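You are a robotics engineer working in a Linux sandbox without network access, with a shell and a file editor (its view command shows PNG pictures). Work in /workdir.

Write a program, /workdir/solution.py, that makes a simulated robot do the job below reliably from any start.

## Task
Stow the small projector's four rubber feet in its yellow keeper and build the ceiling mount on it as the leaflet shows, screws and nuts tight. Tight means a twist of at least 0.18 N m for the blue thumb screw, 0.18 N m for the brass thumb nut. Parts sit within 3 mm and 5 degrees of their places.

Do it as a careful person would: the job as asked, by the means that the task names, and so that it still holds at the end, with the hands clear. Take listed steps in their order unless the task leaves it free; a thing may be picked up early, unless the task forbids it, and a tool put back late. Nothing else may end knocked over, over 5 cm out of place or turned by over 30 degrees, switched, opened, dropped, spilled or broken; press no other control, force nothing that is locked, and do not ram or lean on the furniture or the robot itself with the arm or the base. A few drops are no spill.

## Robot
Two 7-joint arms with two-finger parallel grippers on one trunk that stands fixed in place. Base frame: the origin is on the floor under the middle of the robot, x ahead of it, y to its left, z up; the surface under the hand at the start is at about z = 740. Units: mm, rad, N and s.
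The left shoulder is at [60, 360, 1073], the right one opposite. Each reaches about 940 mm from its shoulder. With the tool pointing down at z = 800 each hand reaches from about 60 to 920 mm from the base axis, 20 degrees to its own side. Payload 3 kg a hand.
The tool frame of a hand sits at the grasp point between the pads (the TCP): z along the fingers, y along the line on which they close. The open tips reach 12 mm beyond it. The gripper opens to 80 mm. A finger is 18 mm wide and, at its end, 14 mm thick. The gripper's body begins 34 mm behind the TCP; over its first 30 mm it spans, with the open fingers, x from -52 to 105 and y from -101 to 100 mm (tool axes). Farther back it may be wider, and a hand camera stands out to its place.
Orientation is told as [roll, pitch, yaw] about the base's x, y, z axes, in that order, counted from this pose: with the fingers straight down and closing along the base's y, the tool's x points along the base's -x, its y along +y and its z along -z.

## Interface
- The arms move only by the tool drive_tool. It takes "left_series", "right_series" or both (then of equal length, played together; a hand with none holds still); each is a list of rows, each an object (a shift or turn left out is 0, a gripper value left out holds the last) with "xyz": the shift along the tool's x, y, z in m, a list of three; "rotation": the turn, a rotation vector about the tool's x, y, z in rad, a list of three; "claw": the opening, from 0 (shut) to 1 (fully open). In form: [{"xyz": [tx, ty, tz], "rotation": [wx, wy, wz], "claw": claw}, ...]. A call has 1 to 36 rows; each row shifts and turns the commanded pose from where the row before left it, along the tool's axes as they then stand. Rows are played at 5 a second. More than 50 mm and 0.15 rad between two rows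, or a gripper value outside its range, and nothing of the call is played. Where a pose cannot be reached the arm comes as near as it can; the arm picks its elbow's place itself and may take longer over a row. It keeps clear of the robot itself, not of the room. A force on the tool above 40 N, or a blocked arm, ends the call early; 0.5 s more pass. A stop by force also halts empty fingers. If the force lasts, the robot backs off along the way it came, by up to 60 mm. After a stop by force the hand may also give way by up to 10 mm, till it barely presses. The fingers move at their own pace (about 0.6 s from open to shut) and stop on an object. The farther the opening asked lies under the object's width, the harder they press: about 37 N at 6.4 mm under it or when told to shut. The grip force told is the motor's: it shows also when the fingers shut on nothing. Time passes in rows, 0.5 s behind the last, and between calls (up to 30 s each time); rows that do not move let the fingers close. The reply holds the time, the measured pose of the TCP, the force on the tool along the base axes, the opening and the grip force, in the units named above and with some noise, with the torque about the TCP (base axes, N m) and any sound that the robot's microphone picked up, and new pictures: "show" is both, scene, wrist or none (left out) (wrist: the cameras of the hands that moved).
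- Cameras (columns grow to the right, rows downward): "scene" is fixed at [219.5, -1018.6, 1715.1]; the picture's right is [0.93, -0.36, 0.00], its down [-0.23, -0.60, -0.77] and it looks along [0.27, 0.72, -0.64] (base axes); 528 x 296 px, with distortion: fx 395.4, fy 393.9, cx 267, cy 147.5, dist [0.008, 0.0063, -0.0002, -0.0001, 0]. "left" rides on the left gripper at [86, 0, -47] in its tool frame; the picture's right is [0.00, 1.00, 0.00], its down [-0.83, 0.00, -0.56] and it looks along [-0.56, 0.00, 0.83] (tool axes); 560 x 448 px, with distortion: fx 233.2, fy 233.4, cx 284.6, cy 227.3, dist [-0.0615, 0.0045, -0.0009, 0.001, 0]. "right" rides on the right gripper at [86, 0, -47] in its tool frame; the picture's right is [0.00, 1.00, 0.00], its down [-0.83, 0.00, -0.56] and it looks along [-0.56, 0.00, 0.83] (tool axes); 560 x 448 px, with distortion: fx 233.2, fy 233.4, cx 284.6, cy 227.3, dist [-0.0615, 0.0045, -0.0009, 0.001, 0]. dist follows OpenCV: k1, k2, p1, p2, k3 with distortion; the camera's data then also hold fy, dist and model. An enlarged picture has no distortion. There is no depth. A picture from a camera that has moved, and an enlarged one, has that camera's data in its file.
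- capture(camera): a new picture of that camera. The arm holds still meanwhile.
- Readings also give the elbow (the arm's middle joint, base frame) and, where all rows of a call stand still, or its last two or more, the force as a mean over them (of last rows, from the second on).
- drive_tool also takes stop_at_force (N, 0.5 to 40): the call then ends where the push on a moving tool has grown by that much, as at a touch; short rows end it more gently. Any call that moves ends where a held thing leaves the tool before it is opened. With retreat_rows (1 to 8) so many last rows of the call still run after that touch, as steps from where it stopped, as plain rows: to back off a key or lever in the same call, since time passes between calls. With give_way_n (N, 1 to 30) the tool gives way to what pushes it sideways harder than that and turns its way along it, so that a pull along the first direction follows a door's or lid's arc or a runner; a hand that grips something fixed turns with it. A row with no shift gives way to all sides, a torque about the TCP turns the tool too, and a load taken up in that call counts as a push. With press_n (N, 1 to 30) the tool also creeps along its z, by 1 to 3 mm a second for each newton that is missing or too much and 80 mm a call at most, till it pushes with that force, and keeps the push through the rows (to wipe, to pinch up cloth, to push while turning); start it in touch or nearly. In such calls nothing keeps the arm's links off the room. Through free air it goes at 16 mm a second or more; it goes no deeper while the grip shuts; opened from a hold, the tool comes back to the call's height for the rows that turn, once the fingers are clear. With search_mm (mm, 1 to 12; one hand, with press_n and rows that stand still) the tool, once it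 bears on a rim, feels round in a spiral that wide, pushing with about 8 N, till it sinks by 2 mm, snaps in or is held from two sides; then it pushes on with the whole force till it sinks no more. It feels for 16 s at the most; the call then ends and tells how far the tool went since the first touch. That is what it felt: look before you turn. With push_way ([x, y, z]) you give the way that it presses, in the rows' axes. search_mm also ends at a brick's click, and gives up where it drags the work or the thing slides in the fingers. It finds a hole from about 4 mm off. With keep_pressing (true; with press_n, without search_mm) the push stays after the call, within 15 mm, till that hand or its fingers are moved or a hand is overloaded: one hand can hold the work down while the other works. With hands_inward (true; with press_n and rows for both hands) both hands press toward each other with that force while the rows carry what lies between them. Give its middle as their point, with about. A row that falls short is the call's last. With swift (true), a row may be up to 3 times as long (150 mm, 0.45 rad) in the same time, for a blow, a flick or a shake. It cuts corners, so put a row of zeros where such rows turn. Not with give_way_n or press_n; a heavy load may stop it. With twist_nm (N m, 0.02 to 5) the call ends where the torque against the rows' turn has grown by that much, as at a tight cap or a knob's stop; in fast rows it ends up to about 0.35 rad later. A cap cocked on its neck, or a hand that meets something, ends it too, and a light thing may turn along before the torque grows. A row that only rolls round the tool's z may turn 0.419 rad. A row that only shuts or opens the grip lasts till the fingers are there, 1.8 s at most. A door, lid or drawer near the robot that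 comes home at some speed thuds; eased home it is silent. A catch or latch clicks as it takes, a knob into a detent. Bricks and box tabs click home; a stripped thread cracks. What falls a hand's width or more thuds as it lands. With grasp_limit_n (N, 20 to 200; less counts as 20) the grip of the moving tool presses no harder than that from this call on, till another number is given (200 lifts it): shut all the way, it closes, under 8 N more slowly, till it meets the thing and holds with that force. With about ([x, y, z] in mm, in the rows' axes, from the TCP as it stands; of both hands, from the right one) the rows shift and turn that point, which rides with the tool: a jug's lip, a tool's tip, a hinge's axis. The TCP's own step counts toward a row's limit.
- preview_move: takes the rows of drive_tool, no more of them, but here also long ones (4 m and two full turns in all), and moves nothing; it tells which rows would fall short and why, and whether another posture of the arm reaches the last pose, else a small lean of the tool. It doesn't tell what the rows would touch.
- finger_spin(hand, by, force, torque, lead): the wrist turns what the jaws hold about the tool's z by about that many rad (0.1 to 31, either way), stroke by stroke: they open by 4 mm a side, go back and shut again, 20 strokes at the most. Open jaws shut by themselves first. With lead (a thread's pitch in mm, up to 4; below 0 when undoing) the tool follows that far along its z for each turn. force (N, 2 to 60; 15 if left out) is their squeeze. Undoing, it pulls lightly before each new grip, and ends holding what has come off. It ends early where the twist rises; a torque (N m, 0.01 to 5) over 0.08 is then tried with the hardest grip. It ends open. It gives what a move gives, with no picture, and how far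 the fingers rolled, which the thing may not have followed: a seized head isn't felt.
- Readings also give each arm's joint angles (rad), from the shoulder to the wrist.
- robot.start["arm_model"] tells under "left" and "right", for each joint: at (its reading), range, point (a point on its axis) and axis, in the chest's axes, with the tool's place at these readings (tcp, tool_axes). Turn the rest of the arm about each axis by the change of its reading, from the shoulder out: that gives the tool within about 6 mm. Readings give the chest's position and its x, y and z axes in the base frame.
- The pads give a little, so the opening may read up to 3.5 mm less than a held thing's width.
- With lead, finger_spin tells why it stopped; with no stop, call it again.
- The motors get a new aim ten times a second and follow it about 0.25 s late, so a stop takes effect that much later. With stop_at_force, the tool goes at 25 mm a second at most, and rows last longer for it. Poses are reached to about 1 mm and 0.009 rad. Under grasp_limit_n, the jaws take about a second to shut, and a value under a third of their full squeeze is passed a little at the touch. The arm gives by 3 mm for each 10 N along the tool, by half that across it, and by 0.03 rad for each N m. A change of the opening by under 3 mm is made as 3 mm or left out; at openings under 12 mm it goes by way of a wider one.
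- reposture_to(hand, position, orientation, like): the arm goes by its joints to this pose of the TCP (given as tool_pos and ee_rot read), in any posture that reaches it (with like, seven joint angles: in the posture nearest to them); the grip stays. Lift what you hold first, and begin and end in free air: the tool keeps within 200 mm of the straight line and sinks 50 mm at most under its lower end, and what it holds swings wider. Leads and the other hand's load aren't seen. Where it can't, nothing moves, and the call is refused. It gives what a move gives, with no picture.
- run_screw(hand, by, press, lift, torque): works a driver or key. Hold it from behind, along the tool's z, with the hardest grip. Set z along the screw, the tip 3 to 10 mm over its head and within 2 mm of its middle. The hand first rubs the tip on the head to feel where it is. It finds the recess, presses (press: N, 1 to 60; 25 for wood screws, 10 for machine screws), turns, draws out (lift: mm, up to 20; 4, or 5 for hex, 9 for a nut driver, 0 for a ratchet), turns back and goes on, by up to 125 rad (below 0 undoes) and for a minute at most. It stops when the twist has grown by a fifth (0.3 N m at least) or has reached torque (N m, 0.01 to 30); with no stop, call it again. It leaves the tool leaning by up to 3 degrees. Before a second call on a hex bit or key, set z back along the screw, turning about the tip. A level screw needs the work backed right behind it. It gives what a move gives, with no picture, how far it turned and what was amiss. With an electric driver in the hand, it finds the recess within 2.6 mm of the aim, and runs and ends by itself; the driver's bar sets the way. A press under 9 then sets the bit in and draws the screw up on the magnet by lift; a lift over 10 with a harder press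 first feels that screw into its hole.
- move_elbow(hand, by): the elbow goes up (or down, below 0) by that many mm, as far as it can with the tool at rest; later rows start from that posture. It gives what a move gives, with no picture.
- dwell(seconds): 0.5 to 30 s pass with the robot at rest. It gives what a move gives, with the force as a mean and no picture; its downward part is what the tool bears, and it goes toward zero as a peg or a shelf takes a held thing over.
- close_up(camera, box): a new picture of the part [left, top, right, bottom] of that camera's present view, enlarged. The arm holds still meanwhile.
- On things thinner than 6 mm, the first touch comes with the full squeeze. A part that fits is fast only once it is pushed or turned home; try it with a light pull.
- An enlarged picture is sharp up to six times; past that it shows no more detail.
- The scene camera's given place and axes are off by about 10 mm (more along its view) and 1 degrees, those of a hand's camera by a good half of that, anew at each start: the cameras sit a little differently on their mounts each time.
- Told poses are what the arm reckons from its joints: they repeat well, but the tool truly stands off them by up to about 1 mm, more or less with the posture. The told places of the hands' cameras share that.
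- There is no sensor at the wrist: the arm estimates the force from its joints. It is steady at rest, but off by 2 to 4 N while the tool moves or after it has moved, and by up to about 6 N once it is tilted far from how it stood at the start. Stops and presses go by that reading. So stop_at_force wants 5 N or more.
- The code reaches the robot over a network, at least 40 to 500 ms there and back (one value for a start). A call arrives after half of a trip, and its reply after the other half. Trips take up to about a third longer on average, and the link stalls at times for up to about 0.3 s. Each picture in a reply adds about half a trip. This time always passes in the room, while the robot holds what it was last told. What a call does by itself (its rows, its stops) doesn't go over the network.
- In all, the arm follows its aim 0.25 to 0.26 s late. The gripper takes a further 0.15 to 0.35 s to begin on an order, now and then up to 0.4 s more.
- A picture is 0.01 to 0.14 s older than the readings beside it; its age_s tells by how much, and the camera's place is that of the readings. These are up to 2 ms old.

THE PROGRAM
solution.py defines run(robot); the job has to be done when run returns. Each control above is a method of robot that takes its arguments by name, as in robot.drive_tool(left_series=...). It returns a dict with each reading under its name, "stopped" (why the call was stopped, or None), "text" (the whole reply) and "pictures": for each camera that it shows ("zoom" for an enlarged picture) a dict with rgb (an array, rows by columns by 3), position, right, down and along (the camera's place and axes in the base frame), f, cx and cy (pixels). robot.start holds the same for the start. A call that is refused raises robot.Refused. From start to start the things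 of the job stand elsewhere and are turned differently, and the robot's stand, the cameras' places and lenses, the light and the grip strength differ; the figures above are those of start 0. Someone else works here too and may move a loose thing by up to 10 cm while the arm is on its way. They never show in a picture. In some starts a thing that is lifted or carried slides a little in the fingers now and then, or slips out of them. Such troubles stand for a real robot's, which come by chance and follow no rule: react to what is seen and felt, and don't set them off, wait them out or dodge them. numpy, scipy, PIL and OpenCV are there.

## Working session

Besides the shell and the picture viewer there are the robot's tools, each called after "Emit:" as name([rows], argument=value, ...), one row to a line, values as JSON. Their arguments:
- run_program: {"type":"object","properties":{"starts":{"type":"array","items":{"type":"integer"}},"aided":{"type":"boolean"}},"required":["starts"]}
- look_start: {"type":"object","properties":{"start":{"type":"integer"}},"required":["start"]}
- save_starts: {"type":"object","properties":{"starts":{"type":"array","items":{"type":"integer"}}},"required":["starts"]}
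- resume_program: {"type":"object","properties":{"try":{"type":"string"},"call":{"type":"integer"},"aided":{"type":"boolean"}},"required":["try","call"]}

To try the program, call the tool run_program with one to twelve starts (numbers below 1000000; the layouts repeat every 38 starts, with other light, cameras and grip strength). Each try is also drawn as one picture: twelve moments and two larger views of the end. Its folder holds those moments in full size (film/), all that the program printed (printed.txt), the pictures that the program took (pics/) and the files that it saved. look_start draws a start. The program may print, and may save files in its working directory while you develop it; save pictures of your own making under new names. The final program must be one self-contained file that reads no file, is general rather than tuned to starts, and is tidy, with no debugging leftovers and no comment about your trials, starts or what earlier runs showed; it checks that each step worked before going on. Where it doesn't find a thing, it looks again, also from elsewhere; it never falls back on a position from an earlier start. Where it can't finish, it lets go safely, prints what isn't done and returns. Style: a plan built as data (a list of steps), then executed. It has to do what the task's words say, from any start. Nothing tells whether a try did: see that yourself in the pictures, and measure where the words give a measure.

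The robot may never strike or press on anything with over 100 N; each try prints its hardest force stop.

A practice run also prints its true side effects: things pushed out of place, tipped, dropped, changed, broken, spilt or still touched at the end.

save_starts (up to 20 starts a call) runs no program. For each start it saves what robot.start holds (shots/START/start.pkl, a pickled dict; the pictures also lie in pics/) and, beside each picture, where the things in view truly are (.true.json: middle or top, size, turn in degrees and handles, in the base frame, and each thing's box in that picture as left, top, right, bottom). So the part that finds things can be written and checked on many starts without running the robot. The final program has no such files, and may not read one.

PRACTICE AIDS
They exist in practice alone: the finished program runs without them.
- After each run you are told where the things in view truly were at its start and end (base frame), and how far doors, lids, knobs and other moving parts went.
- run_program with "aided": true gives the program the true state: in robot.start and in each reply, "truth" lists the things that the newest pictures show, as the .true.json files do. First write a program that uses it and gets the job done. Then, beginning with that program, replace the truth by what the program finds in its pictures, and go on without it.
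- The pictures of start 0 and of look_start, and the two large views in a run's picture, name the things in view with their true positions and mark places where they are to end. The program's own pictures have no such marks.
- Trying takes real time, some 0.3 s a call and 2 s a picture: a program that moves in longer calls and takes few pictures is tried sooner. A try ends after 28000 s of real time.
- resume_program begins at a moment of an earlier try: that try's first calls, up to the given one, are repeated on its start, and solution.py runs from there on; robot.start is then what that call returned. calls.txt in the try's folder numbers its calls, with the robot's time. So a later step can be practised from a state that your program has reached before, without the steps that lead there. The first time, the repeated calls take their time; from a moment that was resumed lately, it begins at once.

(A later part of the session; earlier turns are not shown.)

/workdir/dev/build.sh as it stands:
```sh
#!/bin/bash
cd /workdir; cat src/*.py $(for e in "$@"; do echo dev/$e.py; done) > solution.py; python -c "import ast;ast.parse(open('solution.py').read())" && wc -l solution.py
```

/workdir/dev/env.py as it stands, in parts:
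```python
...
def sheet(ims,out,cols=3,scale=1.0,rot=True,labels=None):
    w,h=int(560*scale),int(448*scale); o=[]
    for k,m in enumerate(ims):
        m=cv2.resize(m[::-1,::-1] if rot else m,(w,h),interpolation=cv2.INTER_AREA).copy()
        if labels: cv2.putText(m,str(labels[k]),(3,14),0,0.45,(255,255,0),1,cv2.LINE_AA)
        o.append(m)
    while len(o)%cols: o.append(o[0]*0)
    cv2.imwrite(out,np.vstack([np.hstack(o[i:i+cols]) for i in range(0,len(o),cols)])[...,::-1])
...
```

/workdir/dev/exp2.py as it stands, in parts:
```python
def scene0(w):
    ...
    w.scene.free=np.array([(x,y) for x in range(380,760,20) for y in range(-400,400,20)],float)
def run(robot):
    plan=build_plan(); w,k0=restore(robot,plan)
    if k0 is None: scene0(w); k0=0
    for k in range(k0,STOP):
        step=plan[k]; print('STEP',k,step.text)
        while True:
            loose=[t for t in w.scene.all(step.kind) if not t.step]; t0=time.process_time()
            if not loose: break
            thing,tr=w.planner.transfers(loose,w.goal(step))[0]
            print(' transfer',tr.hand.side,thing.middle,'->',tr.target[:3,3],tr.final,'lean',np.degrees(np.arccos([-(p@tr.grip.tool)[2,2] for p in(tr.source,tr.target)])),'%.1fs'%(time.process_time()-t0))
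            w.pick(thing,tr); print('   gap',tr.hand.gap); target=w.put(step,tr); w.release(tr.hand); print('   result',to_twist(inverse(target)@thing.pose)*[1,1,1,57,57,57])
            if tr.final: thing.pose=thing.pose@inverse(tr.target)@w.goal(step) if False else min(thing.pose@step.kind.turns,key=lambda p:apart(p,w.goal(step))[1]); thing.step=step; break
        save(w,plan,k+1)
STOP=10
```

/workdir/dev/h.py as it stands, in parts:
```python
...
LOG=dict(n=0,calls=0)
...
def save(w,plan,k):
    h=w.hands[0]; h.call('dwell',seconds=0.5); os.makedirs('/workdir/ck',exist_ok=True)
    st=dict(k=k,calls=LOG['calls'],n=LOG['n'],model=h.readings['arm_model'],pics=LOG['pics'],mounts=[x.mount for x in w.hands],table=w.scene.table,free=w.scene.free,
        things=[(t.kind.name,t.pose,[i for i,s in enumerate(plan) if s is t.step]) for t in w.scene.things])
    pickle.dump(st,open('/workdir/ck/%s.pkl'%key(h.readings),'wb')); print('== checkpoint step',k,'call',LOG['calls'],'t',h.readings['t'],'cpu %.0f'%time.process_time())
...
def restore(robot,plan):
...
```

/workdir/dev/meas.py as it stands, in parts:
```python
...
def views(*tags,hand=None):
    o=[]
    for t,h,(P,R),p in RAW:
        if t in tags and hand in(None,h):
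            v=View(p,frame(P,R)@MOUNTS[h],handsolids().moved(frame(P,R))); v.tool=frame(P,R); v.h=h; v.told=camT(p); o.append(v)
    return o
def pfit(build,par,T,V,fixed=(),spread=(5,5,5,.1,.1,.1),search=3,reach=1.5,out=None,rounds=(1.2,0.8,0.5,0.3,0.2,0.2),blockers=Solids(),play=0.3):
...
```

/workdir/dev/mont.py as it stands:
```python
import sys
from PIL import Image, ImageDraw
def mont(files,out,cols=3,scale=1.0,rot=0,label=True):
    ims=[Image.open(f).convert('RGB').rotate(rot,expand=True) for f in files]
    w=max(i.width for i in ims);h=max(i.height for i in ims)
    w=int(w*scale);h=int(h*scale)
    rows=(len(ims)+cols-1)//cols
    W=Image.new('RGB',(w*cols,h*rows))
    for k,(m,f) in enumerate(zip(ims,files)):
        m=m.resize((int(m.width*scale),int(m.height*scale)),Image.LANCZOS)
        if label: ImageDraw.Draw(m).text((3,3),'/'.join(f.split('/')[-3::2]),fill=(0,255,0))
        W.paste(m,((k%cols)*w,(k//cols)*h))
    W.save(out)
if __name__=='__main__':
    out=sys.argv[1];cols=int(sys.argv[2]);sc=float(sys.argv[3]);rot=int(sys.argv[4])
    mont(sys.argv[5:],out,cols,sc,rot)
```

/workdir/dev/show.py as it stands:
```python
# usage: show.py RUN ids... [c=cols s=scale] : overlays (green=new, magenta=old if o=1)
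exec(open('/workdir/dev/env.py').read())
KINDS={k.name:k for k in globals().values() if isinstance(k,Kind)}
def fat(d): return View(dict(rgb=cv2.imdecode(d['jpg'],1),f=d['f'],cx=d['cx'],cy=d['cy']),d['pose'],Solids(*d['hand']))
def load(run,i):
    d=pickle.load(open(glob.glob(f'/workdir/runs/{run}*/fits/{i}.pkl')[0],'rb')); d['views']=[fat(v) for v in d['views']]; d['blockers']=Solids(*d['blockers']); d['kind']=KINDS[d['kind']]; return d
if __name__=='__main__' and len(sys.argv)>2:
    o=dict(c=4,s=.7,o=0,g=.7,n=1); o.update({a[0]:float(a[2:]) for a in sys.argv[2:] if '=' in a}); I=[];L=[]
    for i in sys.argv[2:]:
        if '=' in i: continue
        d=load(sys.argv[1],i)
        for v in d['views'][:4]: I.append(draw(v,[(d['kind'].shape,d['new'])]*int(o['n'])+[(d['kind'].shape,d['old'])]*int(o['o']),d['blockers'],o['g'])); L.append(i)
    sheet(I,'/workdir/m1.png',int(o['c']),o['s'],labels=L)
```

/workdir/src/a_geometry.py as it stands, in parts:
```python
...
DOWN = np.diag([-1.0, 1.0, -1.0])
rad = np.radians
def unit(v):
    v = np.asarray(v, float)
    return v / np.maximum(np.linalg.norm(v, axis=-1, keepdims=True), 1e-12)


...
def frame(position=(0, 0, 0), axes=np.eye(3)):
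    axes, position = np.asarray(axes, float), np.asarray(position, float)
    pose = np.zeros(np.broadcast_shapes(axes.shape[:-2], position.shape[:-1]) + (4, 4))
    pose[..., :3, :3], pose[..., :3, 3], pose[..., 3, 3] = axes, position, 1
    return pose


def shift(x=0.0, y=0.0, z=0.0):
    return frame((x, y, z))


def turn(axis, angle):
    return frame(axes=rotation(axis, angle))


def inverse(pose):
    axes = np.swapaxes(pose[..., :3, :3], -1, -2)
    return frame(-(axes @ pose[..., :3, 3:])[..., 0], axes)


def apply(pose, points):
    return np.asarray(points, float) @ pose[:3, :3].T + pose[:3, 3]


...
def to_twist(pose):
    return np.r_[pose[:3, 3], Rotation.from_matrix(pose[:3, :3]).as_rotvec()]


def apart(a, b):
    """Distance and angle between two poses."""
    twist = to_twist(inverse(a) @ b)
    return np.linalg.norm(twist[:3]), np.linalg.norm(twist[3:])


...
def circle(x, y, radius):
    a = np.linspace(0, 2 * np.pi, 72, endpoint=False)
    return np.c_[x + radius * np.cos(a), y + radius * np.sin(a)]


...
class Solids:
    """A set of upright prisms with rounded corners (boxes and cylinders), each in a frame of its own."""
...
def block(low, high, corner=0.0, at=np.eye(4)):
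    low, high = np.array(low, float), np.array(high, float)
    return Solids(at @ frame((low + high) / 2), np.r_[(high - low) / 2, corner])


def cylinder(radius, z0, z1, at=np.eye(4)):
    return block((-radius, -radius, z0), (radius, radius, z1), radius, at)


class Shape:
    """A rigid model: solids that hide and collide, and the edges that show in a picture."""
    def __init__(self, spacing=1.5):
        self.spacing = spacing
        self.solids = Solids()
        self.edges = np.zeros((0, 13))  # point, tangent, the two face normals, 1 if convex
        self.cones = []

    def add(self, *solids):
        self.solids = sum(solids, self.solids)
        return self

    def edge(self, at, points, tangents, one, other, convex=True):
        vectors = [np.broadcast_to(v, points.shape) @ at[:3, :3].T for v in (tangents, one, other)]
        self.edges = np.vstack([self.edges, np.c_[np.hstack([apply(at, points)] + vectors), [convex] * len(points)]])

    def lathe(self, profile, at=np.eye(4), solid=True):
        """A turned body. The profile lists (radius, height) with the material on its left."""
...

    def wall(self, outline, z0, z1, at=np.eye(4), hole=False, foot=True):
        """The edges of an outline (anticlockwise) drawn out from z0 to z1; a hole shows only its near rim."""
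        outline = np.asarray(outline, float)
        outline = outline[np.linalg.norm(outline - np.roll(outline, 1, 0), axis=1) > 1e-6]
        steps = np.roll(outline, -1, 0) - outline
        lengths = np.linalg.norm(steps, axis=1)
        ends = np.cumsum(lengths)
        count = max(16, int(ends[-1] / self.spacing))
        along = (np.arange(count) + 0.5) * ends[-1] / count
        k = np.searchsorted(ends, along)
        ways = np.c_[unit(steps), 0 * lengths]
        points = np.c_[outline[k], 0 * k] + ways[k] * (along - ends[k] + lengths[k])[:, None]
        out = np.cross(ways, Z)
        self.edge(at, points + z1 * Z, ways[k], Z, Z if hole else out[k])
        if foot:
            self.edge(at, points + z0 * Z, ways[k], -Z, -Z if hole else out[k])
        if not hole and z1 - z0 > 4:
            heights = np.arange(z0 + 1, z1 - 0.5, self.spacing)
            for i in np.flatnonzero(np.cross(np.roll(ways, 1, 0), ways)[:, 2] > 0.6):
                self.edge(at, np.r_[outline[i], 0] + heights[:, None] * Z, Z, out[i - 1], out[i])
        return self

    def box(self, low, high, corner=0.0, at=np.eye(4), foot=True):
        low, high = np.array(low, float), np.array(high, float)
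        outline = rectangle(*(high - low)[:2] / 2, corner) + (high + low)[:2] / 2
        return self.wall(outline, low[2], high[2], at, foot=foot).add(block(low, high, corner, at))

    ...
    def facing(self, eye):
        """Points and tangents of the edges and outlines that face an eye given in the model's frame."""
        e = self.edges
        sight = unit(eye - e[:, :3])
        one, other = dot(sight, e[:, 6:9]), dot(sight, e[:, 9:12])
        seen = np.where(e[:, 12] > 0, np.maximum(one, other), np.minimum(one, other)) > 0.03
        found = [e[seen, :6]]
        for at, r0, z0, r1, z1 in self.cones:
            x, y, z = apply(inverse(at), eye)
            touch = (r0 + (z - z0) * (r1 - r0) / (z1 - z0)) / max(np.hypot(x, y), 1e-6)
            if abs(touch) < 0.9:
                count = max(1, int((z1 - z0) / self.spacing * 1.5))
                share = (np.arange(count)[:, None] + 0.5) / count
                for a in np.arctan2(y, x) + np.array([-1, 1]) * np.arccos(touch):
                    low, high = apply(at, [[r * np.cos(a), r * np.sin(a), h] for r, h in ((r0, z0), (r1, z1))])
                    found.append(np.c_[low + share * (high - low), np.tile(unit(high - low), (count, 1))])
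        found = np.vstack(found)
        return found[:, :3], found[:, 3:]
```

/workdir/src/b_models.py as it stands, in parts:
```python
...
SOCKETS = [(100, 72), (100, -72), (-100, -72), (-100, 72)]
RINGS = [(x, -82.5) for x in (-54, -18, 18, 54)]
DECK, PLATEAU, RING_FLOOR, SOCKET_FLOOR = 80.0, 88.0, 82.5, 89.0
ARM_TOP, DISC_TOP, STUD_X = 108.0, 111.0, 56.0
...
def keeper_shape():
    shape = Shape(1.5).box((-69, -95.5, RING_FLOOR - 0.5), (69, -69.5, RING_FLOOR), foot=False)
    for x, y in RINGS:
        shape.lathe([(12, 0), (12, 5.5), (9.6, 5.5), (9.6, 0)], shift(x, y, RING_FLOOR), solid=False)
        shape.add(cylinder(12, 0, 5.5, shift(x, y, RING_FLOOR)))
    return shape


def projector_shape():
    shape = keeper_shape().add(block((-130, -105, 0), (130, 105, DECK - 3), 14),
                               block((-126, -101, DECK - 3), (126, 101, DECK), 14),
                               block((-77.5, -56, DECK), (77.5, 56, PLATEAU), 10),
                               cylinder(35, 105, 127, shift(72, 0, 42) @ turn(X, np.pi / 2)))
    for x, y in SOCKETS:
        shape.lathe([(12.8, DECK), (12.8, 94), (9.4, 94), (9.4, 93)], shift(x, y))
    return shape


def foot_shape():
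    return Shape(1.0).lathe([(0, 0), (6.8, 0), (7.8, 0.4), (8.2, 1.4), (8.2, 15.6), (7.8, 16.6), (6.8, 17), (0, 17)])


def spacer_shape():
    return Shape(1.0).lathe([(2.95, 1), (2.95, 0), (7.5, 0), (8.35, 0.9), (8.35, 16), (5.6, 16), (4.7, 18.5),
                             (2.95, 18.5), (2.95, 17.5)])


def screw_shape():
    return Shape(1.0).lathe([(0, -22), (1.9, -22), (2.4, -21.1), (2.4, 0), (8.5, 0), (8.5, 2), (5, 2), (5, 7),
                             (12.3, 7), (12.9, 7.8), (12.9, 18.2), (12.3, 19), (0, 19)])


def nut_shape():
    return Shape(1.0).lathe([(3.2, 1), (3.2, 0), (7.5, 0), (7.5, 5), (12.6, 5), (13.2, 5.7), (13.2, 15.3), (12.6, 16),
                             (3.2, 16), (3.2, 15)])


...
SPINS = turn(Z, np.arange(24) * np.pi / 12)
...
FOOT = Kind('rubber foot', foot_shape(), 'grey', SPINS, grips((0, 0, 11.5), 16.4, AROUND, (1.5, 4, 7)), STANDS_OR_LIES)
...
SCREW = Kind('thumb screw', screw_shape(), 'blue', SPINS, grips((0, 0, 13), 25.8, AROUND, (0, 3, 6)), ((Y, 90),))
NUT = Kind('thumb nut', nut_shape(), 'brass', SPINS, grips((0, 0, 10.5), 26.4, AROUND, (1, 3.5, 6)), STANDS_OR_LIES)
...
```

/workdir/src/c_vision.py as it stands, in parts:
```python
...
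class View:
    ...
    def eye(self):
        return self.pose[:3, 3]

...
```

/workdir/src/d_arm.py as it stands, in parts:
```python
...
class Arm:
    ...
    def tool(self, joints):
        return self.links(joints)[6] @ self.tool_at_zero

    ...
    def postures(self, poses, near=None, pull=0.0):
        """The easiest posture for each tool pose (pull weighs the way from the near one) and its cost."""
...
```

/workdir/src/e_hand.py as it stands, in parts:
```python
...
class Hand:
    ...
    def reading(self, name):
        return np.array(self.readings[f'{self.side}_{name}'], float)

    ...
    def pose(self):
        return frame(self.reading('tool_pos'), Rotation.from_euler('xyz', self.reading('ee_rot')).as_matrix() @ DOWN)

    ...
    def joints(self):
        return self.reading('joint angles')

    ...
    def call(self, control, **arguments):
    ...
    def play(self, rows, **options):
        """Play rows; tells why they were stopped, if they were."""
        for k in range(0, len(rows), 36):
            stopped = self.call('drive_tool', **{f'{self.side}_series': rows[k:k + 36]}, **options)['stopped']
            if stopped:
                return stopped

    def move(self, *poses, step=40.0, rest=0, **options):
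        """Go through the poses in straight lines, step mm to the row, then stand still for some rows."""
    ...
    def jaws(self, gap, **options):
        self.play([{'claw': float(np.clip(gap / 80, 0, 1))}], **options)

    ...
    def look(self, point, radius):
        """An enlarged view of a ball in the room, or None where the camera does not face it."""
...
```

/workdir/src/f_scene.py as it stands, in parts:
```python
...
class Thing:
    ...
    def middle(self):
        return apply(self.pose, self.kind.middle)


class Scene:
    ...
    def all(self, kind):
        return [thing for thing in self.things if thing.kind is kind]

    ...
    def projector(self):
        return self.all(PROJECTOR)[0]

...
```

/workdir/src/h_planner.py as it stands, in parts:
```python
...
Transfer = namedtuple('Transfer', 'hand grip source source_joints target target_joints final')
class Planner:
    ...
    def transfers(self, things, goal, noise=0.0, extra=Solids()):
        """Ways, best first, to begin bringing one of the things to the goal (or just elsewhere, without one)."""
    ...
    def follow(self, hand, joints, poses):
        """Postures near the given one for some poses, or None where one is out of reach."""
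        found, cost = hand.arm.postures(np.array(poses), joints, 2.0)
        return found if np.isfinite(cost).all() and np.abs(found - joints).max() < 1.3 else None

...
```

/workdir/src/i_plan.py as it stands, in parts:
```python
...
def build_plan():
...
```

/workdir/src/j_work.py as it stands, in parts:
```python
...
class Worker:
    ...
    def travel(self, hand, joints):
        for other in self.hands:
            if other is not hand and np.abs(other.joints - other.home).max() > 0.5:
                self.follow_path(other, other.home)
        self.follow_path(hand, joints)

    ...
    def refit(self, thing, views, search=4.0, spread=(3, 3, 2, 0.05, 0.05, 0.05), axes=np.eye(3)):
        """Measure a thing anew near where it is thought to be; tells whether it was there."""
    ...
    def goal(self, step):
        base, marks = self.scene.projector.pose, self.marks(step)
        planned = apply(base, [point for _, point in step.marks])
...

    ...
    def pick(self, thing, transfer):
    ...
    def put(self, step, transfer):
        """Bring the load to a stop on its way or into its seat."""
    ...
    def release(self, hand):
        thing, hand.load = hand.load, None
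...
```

View /workdir/m1.png

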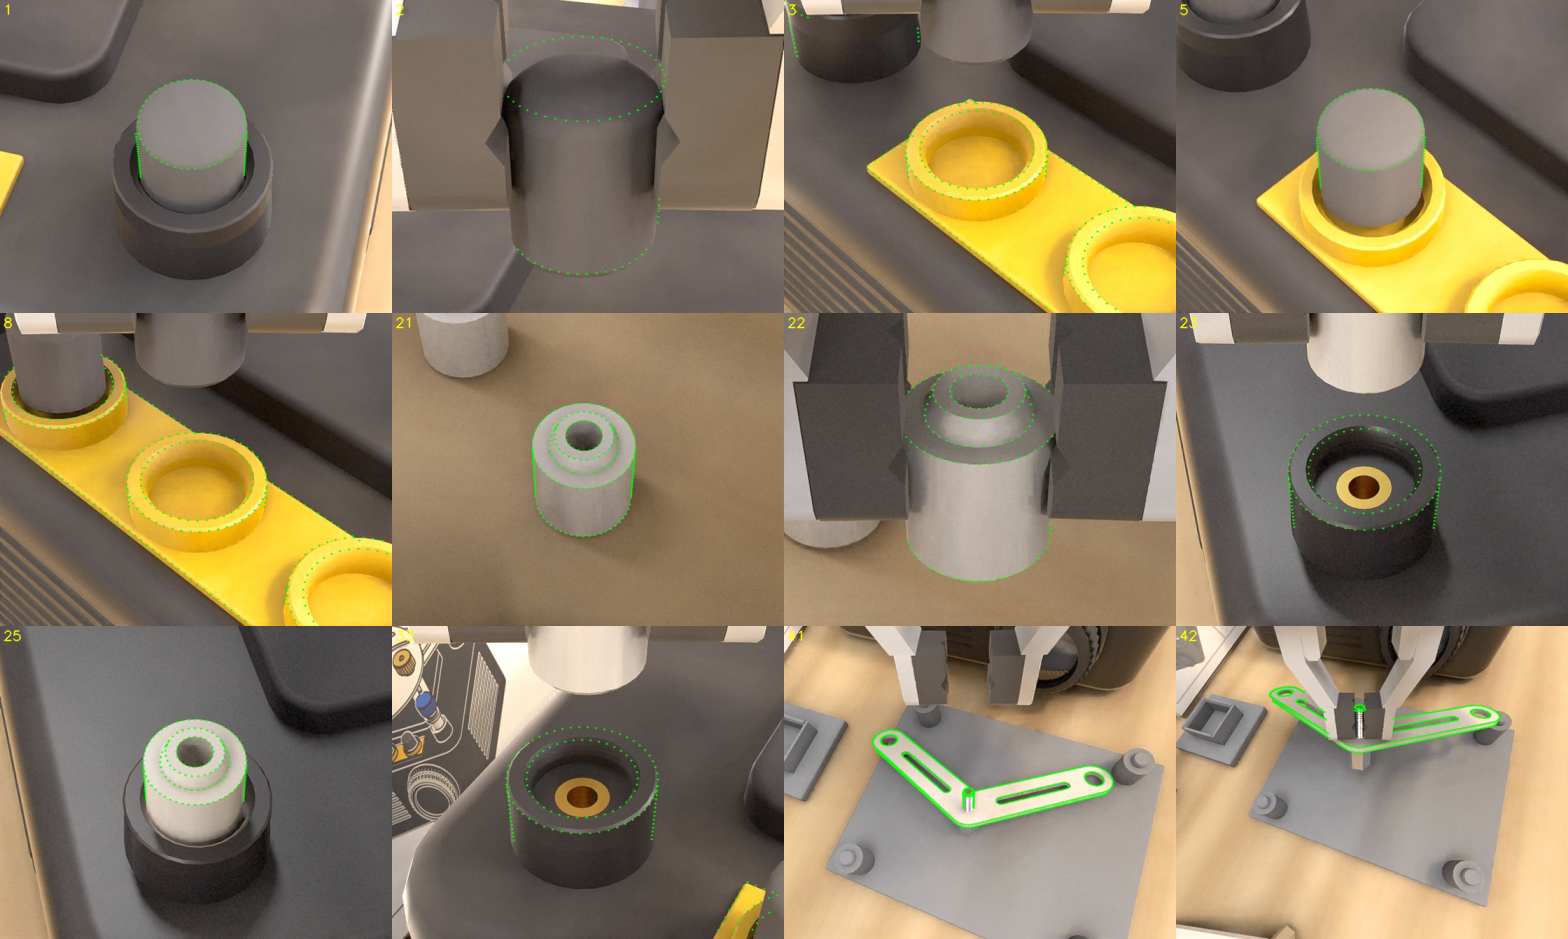

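```bash
cd /workdir; cat > dev/m8.py <<'E'
__name__='x'
exec(open('/workdir/dev/meas.py').read()); exec(open('/workdir/dev/show.py').read().split('\n',2)[2])
def proj(ky=-82.4,kx=69.,kw=13.,kz=82.,ro=12.,co=.6,rt=10.,ri=9.3,ci=.7,top=88.,fl=85.5,sz=93.5,so=12.8,sc=.5,st=10.2,si=9.4,bo=4.9,bi=2.5,bz=89.):
    s=Shape(1.2).box((-kx,ky-kw,kz-.5),(kx,ky+kw,kz),foot=False)
    for k in range(4): s.lathe([(ro+1,kz),(ro,kz),(ro,top-co),(ro-co,top),(rt,top),(ri,top-ci),(ri,fl)],shift((k-1.5)*36+1e-3,ky),solid=False).add(cylinder(ro,kz,fl,shift((k-1.5)*36,ky)))
    for x,y in SOCKETS:
        s.lathe([(so,80),(so,sz-sc),(so-sc,sz),(st,sz),(si,sz-.8),(si,bz)],shift(x,y),solid=False).add(cylinder(so,80,bz-1,shift(x,y)))
        s.wall(circle(x,y,bo),bz-1,bz,hole=True,foot=False).wall(circle(x,y,bi),bz-1,bz,hole=True,foot=False)
    return s
import inspect
P0={k:v.default for k,v in inspect.signature(proj).parameters.items()}
V=[load('011',i)['views'][0] for i in(3,8,13,18,23,28,33,38)]
B=sum([cylinder(8.4,85,103,shift(x,y,740)) for x,y in[(726,87),(690,86)]],Solids())
p,T,im=pfit(proj,P0,shift(672.3,4.4,739.8)@turn(Z,rad(-179.25)),V,search=0,reach=1,rounds=(1,.8,.6,.5,.4,.3,.2,.2),play=.6,spread=(1,1,.3,.001,.001,.003),fixed=('fl',))
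sheet([im[0],im[3],im[4],im[5],im[6],im[7]],'/workdir/m1.png',3,1)
def foot(r=8.2,H=16.5,c=1.4): return Shape(1.0).lathe([(0,0),(r-c,0),(r-.3*c,.3*c),(r,c),(r,H-c),(r-.3*c,H-.3*c),(r-c,H),(0,H)])
p,T,im=pfit(foot,dict(r=8.2,H=16.5),shift(573.3,-69,829),views('socket'),search=0,reach=1,spread=(2,2,.01,.001,.001,.001),blockers=cylinder(12.8,820,833.5,shift(573.3,-69)))
for i in(2,7,12,17):
    d=load('011',i); p,T,im=pfit(foot,dict(r=8.2,H=16.),d['old'],d['views'],search=0,reach=1,spread=(.3,.3,1,.01,.01,.01),rounds=(2,1.5,1,.5,.3))
E
python dev/m8.py
```

```text
{'ky': -82.34, 'kx': 69.22, 'kw': 13.43, 'kz': 82.04, 'ro': 12.01, 'co': 0.01, 'rt': 9.42, 'ri': 8.89, 'ci': 0.83, 'top': 88.03, 'fl': 85.5, 'sz': 94.08, 'so': 12.75, 'sc': 0.01, 'st': 9.78, 'si': 8.86, 'bo': 4.78, 'bi': 2.67, 'bz': 89.47} pos [672.14   4.28 740.06] zaxis [-0.  0.  1.] yaw -179.4 res 0.61 drift [0.8  0.79 0.58]
{'r': 8.31, 'H': 16.22} pos [573.38 -68.98 829.  ] zaxis [-0. -0.  1.] yaw -0.0 res 0.30 drift [0.08 0.08 0.09]
{'r': 8.14, 'H': 14.79} pos [572.44  75.68 856.6 ] zaxis [-0.06  0.18  0.98] yaw -74.2 res 1.15 drift [0. 0. 0.]
{'r': 8.07, 'H': 15.42} pos [573.06 -68.38 855.91] zaxis [-0.01  0.17  0.99] yaw -89.3 res 1.06 drift [0.01 0.   0.  ]
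{'r': 7.99, 'H': 15.43} pos [771.81  78.06 855.43] zaxis [-0.12  0.17  0.98] yaw -59.6 res 0.93 drift [0. 0. 0.]
{'r': 8.29, 'H': 15.04} pos [773.07 -67.34 856.27] zaxis [-0.08 -0.08  0.99] yaw 60.6 res 0.73 drift [0.01 0.   0.  ]
```

View /workdir/m1.png

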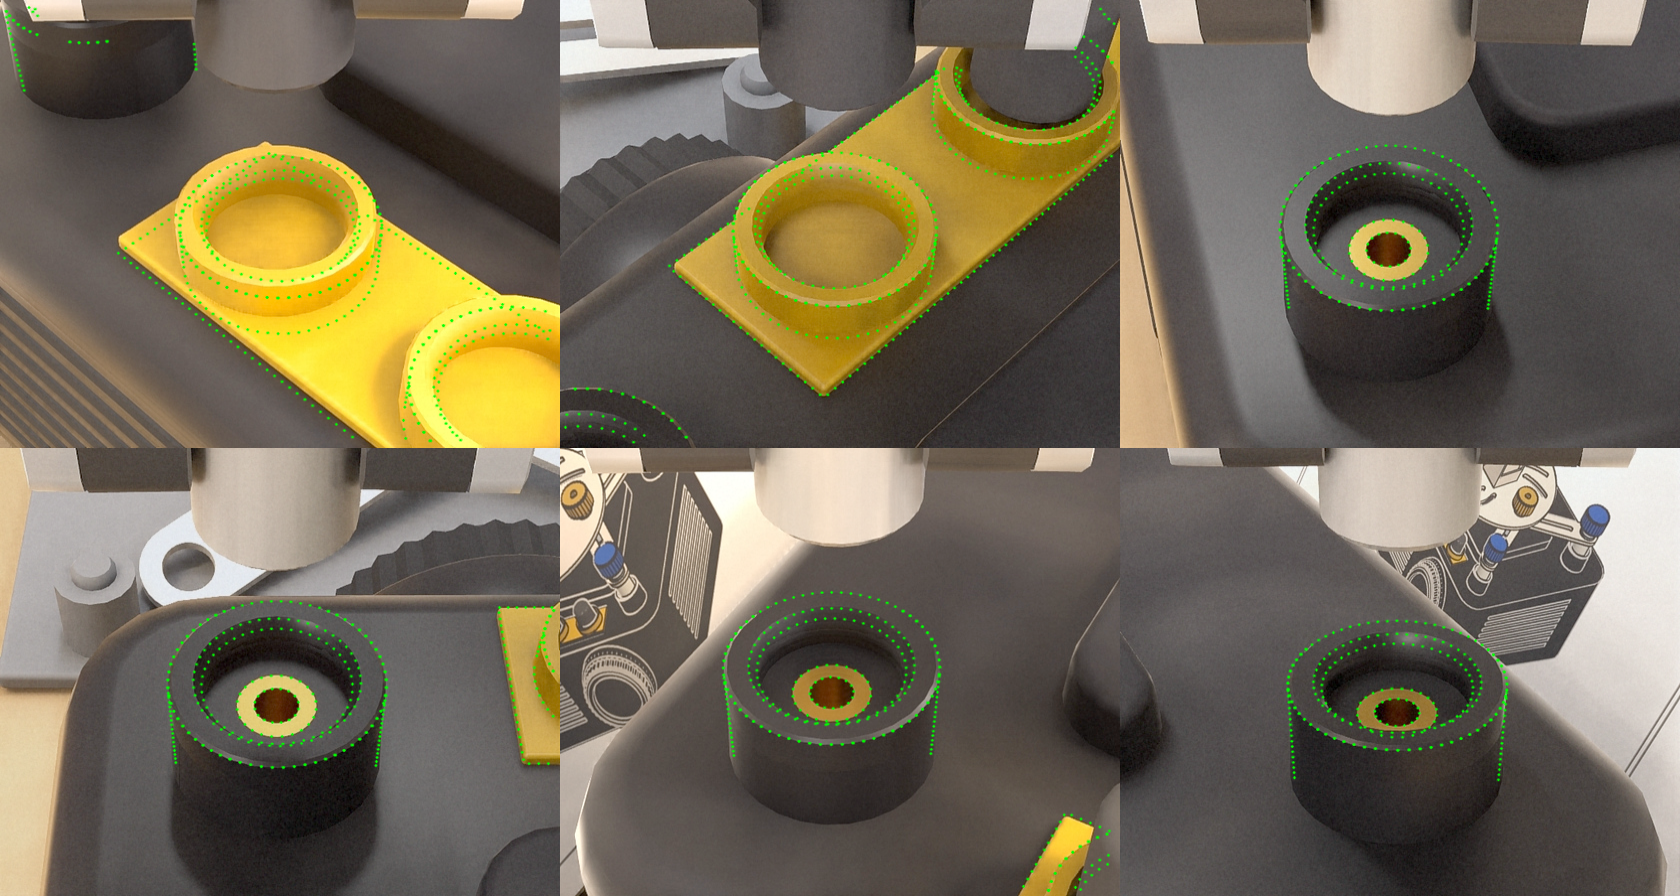

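```bash
cd /workdir; python - <<'E'
p='src/b_models.py'; s=open(p).read()
s=s.replace("80.0, 88.0, 82.5, 89.0","80.0, 88.0, 82.0, 89.0").replace("(x, -82.5)","(x, -82.4)")
s=s.replace("box((-69, -95.5, RING_FLOOR - 0.5), (69, -69.5, RING_FLOOR), foot=False)","box((-69.2, -95.7, RING_FLOOR - 0.5), (69.2, -69.1, RING_FLOOR), foot=False)")
s=s.replace("[(12, 0), (12, 5.5), (9.6, 5.5), (9.6, 0)]","[(12, 0), (12, 6), (9.45, 6), (9.45, 5)]").replace("cylinder(12, 0, 5.5,","cylinder(12, 0, 6,")
s=s.replace("""        shape.lathe([(12.8, DECK), (12.8, 94), (9.4, 94), (9.4, 93)], shift(x, y))
""","""        shape.lathe([(12.75, DECK), (12.75, 93.8), (9.8, 93.8), (9.8, 93)], shift(x, y), solid=False)
        shape.add(cylinder(12.75, DECK, SOCKET_FLOOR, shift(x, y)))
        for k in range(8):
            shape.add(block((9.3, -4.5, SOCKET_FLOOR), (12.3, 4.5, 94), 0, shift(x, y) @ turn(Z, k * np.pi / 4)))
        for radius in (4.8, 2.65):
            shape.wall(circle(x, y, radius), SOCKET_FLOOR, 89.3, hole=True, foot=False)
""")
s=s.replace("[(0, 0), (6.8, 0), (7.8, 0.4), (8.2, 1.4), (8.2, 15.6), (7.8, 16.6), (6.8, 17), (0, 17)]","[(0, 0), (6.8, 0), (7.8, 0.5), (8.2, 1.6), (8.2, 14.6), (7.8, 15.7), (6.8, 16.2), (0, 16.2)]")
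open(p,'w').write(s)
p='dev/exp2.py'; s=open(p).read()
s=s.replace("target=w.put(step,tr); w.release","target=w.put(step,tr); extra(w,step,tr); w.release")
s=s.replace("STOP=10","""STOP=1
def extra(w,step,tr):
    h=tr.hand
    if step.kind is FOOT:
        for n in (5,12,20,28):
            r=h.play([{'xyz':[0,0,0]}]*8,press_n=n); print('press',n,h.pose[:3,3],h.reading('ft_force'),h.readings['text'][:100] if 0 else '')
            v=h.look(h.load.middle,25); cv2.imwrite('press%d.png'%n,v.rgb[::-1,::-1,::-1])
        h.move(shift(z=3)@h.pose,step=1,rest=3); print('pull',h.pose[:3,3],h.reading('ft_force')); h.move(shift(z=-3)@h.pose,step=1,stop_at_force=6)
        h.jaws(26); h.move(shift(z=60)@h.pose); R=h.pose; P=h.load.middle; L=h.load; h.load=None
        T=turn(Z,np.pi/2)@turn(Y,-.85)@frame(axes=DOWN); T=frame(P-apply(T,[0,0,70]))@T; T=shift(z=10)@T
        q=w.hands[1].arm.postures(T[None])[0][0]; w.travel(w.hands[1],q); v=w.hands[1].look(P,25); cv2.imwrite('press99.png',v.rgb[::-1,::-1,::-1]); raise SystemExit
""")
open(p,'w').write(s)
E
dev/build.sh h exp2
```

```text
1348 solution.py
```

Emit:
run_program(starts=[0])

```text
start 0: the program crashed; ended at 8 s after 4 calls; force stops 0; side effects: none; picture: runs/012_start0/film.png
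truly, at the start (base frame, mm): small projector middle [672.0, 15.0, 787.0], turned -179.0 degrees; rubber foot middle [772.0, 78.0, 838.0], turned -179.0 degrees; rubber foot middle [773.0, -66.0, 838.0], turned -179.0 degrees; rubber foot middle [572.0, 75.0, 838.0], turned -179.0 degrees; rubber foot middle [573.0, -69.0, 838.0], turned -179.0 degrees; white spacer middle [596.0, -440.0, 749.0], turned -167.0 degrees; white spacer middle [614.0, -403.0, 749.0], turned -74.0 degrees; white spacer middle [580.0, -154.0, 749.0], turned 43.0 degrees; white spacer middle [472.0, 47.0, 749.0], turned 77.0 degrees; mount arm middle [633.0, 389.0, 752.0], turned 80.0 degrees; mount arm middle [621.0, 211.0, 758.0], turned -83.0 degrees; mount disc middle [770.0, -322.0, 764.0], turned 5.0 degrees; drop post middle [795.0, 316.0, 784.0], turned -68.0 degrees; red locking pin middle [551.0, -337.0, 764.0], turned -90.0 degrees; blue thumb screw middle [478.0, -122.0, 753.0], turned -24.0 degrees; blue thumb screw middle [457.0, -68.0, 753.0], turned 94.0 degrees
truly, at the end (base frame, mm): small projector middle [672.0, 15.0, 787.0], turned -179.0 degrees; rubber foot middle [772.0, 78.0, 838.0], turned -179.0 degrees; rubber foot middle [773.0, -66.0, 838.0], turned -179.0 degrees; rubber foot middle [572.0, 75.0, 838.0], turned -179.0 degrees; rubber foot middle [573.0, -69.0, 838.0], turned -179.0 degrees; white spacer middle [596.0, -440.0, 749.0], turned -167.0 degrees; white spacer middle [614.0, -403.0, 749.0], turned -74.0 degrees; white spacer middle [580.0, -154.0, 749.0], turned 43.0 degrees; white spacer middle [472.0, 47.0, 749.0], turned 77.0 degrees; mount arm middle [633.0, 389.0, 752.0], turned 80.0 degrees; mount arm middle [621.0, 211.0, 758.0],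 turned -83.0 degrees; mount disc middle [770.0, -322.0, 764.0], turned 5.0 degrees; drop post middle [795.0, 316.0, 784.0], turned -68.0 degrees; red locking pin middle [551.0, -337.0, 764.0], turned -90.0 degrees; blue thumb screw middle [478.0, -122.0, 753.0], turned -24.0 degrees; blue thumb screw middle [457.0, -68.0, 753.0], turned 94.0 degrees
STEP 0 stow rubber foot 1 in the keeper
 transfer left [571.37  75.08 836.6 ] -> [725.22  87.5  821.5 ] True lean [0. 0.] 0.5s
  fit#1 rubber foot FAIL sup [0.45, 0.38] n 135 d [0.61 1.07 2.51] rot 2.8
Traceback (most recent call last):
  File "solution.py", line 1334, in run
    w.pick(thing,tr); print('   gap',tr.hand.gap); target=w.put(step,tr); extra(w,step,tr); w.release(tr.hand); print('   result',to_twist(inverse(target)@thing.pose)*[1,1,1,57,57,57])
    ~~~~~~^^^^^^^^^^
  File "solution.py", line 1222, in pick
    raise Setback(f'the {thing.kind.name} is not seen where it should be')
<run_path>.Setback: the rubber foot is not seen where it should be
```

```bash
cd /workdir; python dev/mont.py m1.png 3 1 0 runs/012_start0/press5.png runs/012_start0/press28.png runs/012_start0/press99.png
```

```text
Traceback (most recent call last):
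  File "/workdir/dev/mont.py", line 16, in <module>
    mont(sys.argv[5:],out,cols,sc,rot)
    ~~~~^^^^^^^^^^^^^^^^^^^^^^^^^^^^^^
  File "/workdir/dev/mont.py", line 4, in mont
    ims=[Image.open(f).convert('RGB').rotate(rot,expand=True) for f in files]
         ~~~~~~~~~~^^^
FileNotFoundError: [Errno 2] No such file or directory: 'runs/012_start0/press5.png'
```

View /workdir/m1.png

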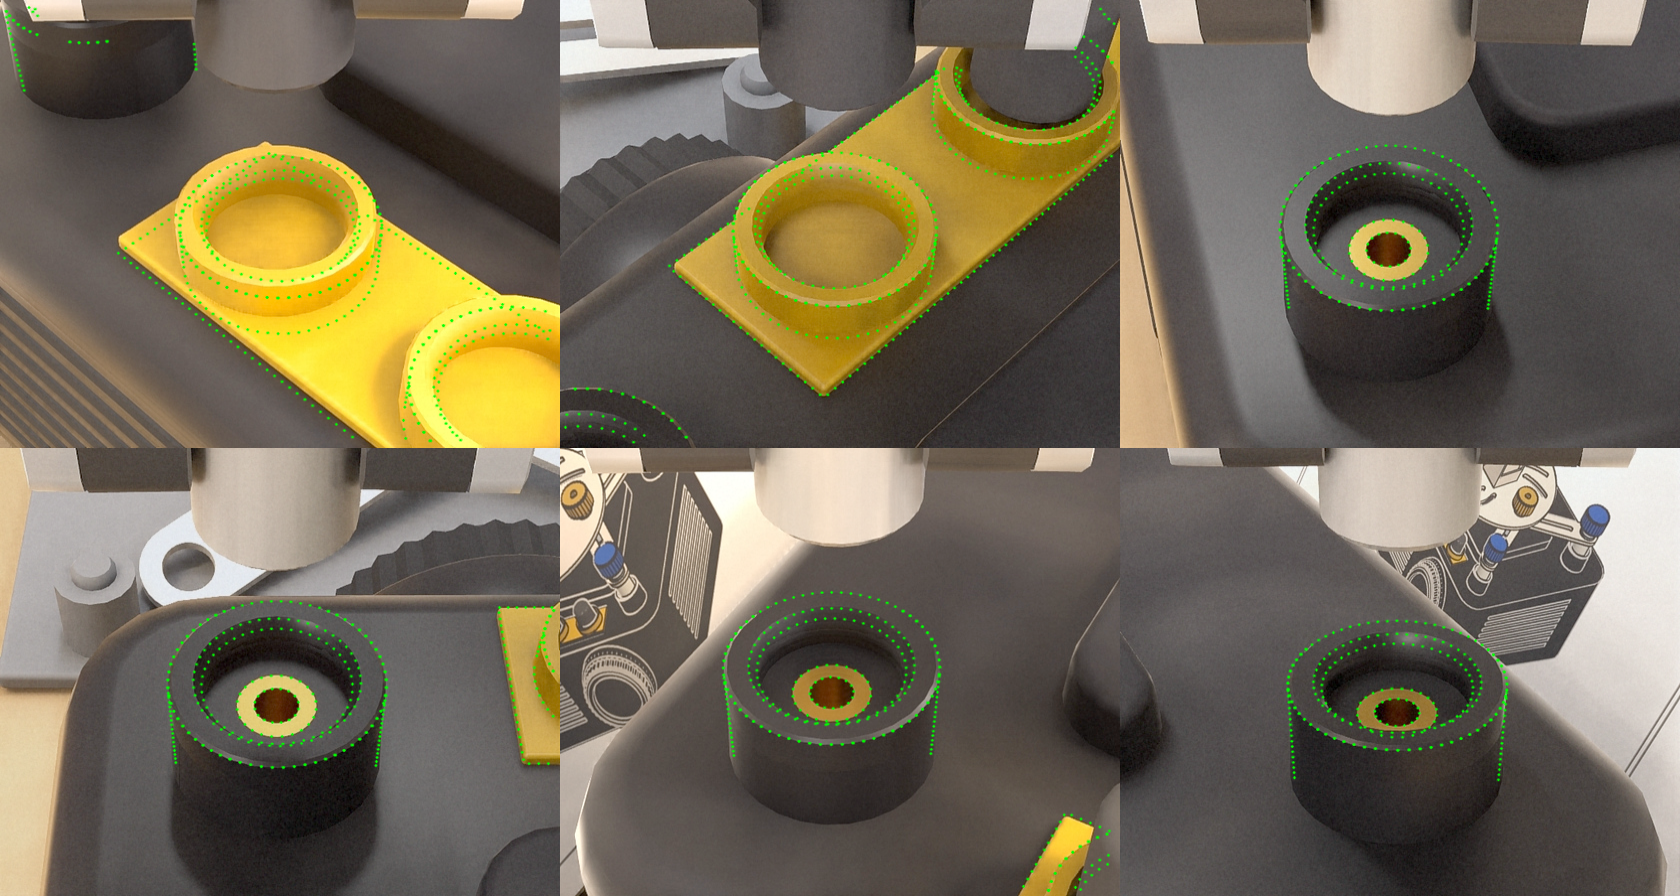

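```bash
cd /workdir; python - <<'E'
p='src/a_geometry.py'; s=open(p).read()
a=s.index("    def edge(self"); b=s.index("    def wall(self")
s=s[:a]+'''    def edge(self, at, points, tangents, one, other, rounded=False):
        vectors = [np.broadcast_to(v, points.shape) @ at[:3, :3].T for v in (tangents, one, other)]
        self.edges = np.vstack([self.edges, np.c_[np.hstack([apply(at, points)] + vectors), [rounded] * len(points)]])

    def lathe(self, profile, at=np.eye(4), solid=True):
        """A turned body. The profile lists (radius, height) with the material on its left; a third figure is the
        radius of a rounded edge, which shows only as an outline."""
        fillets = [corner[2] if len(corner) > 2 else 0 for corner in profile]
        profile = np.array([corner[:2] for corner in profile], float)
        ways = unit(np.diff(profile, axis=0))
        for corner, fillet, before, after in zip(profile[1:-1], fillets[1:], ways, ways[1:]):
            if before[0] * after[1] - before[1] * after[0] > 0.4:
                r, z = corner + 0.27 * fillet * (after - before)
                a = np.linspace(0, 2 * np.pi, max(20, int(2 * np.pi * r / self.spacing)), endpoint=False)
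                out = np.c_[np.cos(a), np.sin(a), 0 * a]
                self.edge(at, r * out + z * Z, np.cross(Z, out), before[1] * out - before[0] * Z,
                          after[1] * out - after[0] * Z, fillet > 0)
        for (r0, z0), (r1, z1), low, high in zip(profile, profile[1:], fillets, fillets[1:]):
            if z1 - z0 > 1.2:
                self.cones.append((at, r0, z0 + low, r1, z1 - high))
            if solid and z1 > z0:
                self.add(cylinder(min(r0, r1), z0 + 0.3 * low, z1 - 0.3 * high, at))
        return self

'''+s[b:]
s=s.replace("the two face normals, 1 if convex","the two face normals, 1 if rounded")
s=s.replace("seen = np.where(e[:, 12] > 0, np.maximum(one, other), np.minimum(one, other)) > 0.03","seen = (np.maximum(one, other) > 0.03) & ((e[:, 12] == 0) | (np.minimum(one, other) < 0))")
open(p,'w').write(s)
p='src/b_models.py'; s=open(p).read()
s=s.replace("[(0, 0), (6.8, 0), (7.8, 0.5), (8.2, 1.6), (8.2, 14.6), (7.8, 15.7), (6.8, 16.2), (0, 16.2)]","[(0, 0), (8.2, 0, 1.0), (8.2, 16.2, 1.5), (0, 16.2)]")
s=s.replace("[(12.75, DECK), (12.75, 93.8), (9.8, 93.8), (9.8, 93)]","[(12.75, DECK), (12.75, 93.8, 0.6), (9.8, 93.8), (9.8, 93)]")
s=s.replace("(7.5, 0), (8.35, 0.9), (8.35, 16)","(8.35, 0, 1.3), (8.35, 16)")
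s=s.replace("(12.3, 7), (12.9, 7.8), (12.9, 18.2), (12.3, 19), (0, 19)","(12.9, 7, 0.9), (12.9, 19, 0.9), (0, 19)")
s=s.replace("(12.6, 5), (13.2, 5.7), (13.2, 15.3), (12.6, 16),","(13.2, 5, 0.9), (13.2, 16, 0.9),")
open(p,'w').write(s)
p='dev/exp2.py'; s=open(p).read()
a=s.index("def run(robot)")
s=s[:a]+'''def run(robot):
    plan=build_plan(); w,k0=restore(robot,plan)
    if k0 is None: scene0(w); k0=0
    for k in range(k0,19):
        step=plan[k]; print('STEP',k,step.text)
        for n in range(4):
          try:
            loose=[t for t in w.scene.all(step.kind) if not t.step]; t0=time.process_time()
            if not loose: break
            thing,tr=w.planner.transfers(loose,w.goal(step),n*.5)[0]
            print(' transfer',tr.hand.side,thing.middle,'->',tr.target[:3,3],tr.final,'lean',np.degrees(np.arccos([-(p@tr.grip.tool)[2,2] for p in(tr.source,tr.target)])),'%.1fs'%(time.process_time()-t0))
            if not tr.hand.load: w.pick(thing,tr)
            print('   gap',tr.hand.gap); target=w.put(step,tr); extra(w,step,tr,k); w.release(tr.hand); print('   result',to_twist(inverse(target)@thing.pose)*[1,1,1,57,57,57])
            if tr.final:
                thing.pose=min(thing.pose@step.kind.turns,key=lambda p:apart(p,w.goal(step))[1]); thing.step=step
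                if step.kind is SCREW: tighten(w,thing,step)
                break
          except Setback as e:
            print('SETBACK',e); h=tr.hand
            if h.load and h.gap<h.grip.width-3: h.load=None
            if not h.load:
                h.jaws(60); T=frame(thing.middle+[0,0,200])@turn(Z,1.5*(1 if h.side=='right' else -1))@turn(Y,.3)@frame(axes=DOWN); w.travel(h,h.arm.postures(T[None])[0][0]); v=h.look(thing.middle,160)
                F=[_fit(thing.kind.shape,shift(*thing.middle[:2],740+z)@turn(Z,a)@thing.kind.rests[0],[v],(30,30,5,.1,.1,.2),Solids(),45,3) for a in np.arange(24)*np.pi/12 for z in(0,6)]
                f=max(F,key=lambda f:f.support); print('refound',f.support,f.pose[:3,3]); thing.pose=f.pose
        save(w,plan,k+1)
def spin_on(h,step):
    for i in range(5):
        z=h.pose[2,3]; q=h.joints[6]; t=h.readings['t']; r=h.call('finger_spin',hand=h.side,by=20,force=15,torque=0.25,lead=step.pitch); print('   spin dz %.2f q7 %.2f->%.2f dt %.0f gap %.1f'%(h.pose[2,3]-z,q,h.joints[6],h.readings['t']-t,h.gap),h.reading('ft_force'))
        cv2.imwrite('spin%d.png'%LOG['calls'],h.look(h.pose[:3,3]-[0,0,10],30).rgb[::-1,::-1,::-1])
        if 'twist' in r['text']: break
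def tighten(w,thing,step):
    g=[g for g in SCREW.grips if g.tool[2,2]<-.999][0]; P=frame(thing.pose[:3,3])@SPINS
    c=[h.arm.postures(P@g.tool) for h in w.hands]; k=int(np.argmin([np.sort(x[1])[8] for x in c])); h=w.hands[k]; q,cost=c[k]; i=np.argmin(cost+.3*(q[:,6]+.8)**2)
    tr=Transfer(h,g,P[i],q[i],None,None,True); w.pick.__func__
    thing.pose=P[i]; w.travel(h,w.planner.follow(h,q[i],[P[i]@g.tool@shift(z=-70)])[0]); h.jaws(35); w.refit(thing,[h.look(thing.middle,30)]); print('   before',apply(inverse(w.scene.projector.pose),thing.pose[:3,3]),thing.pose[:3,2])
    T=frame(apply(thing.pose,[0,0,13]))@frame(axes=P[i][:3,:3])@shift(z=-13)@g.tool; h.move(T@shift(z=-26)); h.move(T,step=5,stop_at_force=7); spin_on(h,step)
    h.move(h.pose@shift(z=-70),step=20,rest=1); w.refit(thing,[h.look(thing.middle,30)]); print('   after',apply(inverse(w.scene.projector.pose),thing.pose[:3,3]),thing.pose[:3,2])
def extra(w,step,tr,k):
    h=tr.hand
    if k==0:
        for n in (5,15,28):
            r=h.play([{'xyz':[0,0,0]}]*8,press_n=n); print('press',n,h.pose[:3,3],h.reading('ft_force'))
            v=h.look(h.load.middle,25); cv2.imwrite('press%d.png'%n,v.rgb[::-1,::-1,::-1])
        h.move(shift(z=3)@h.pose,step=1,rest=3); print('pull',h.pose[:3,3],h.reading('ft_force')); h.move(shift(z=-3)@h.pose,step=1,stop_at_force=6)
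    if step.kind is NUT and tr.final: spin_on(h,step)
'''
open(p,'w').write(s)
E
dev/build.sh h exp2
```

```text
1370 solution.py
```

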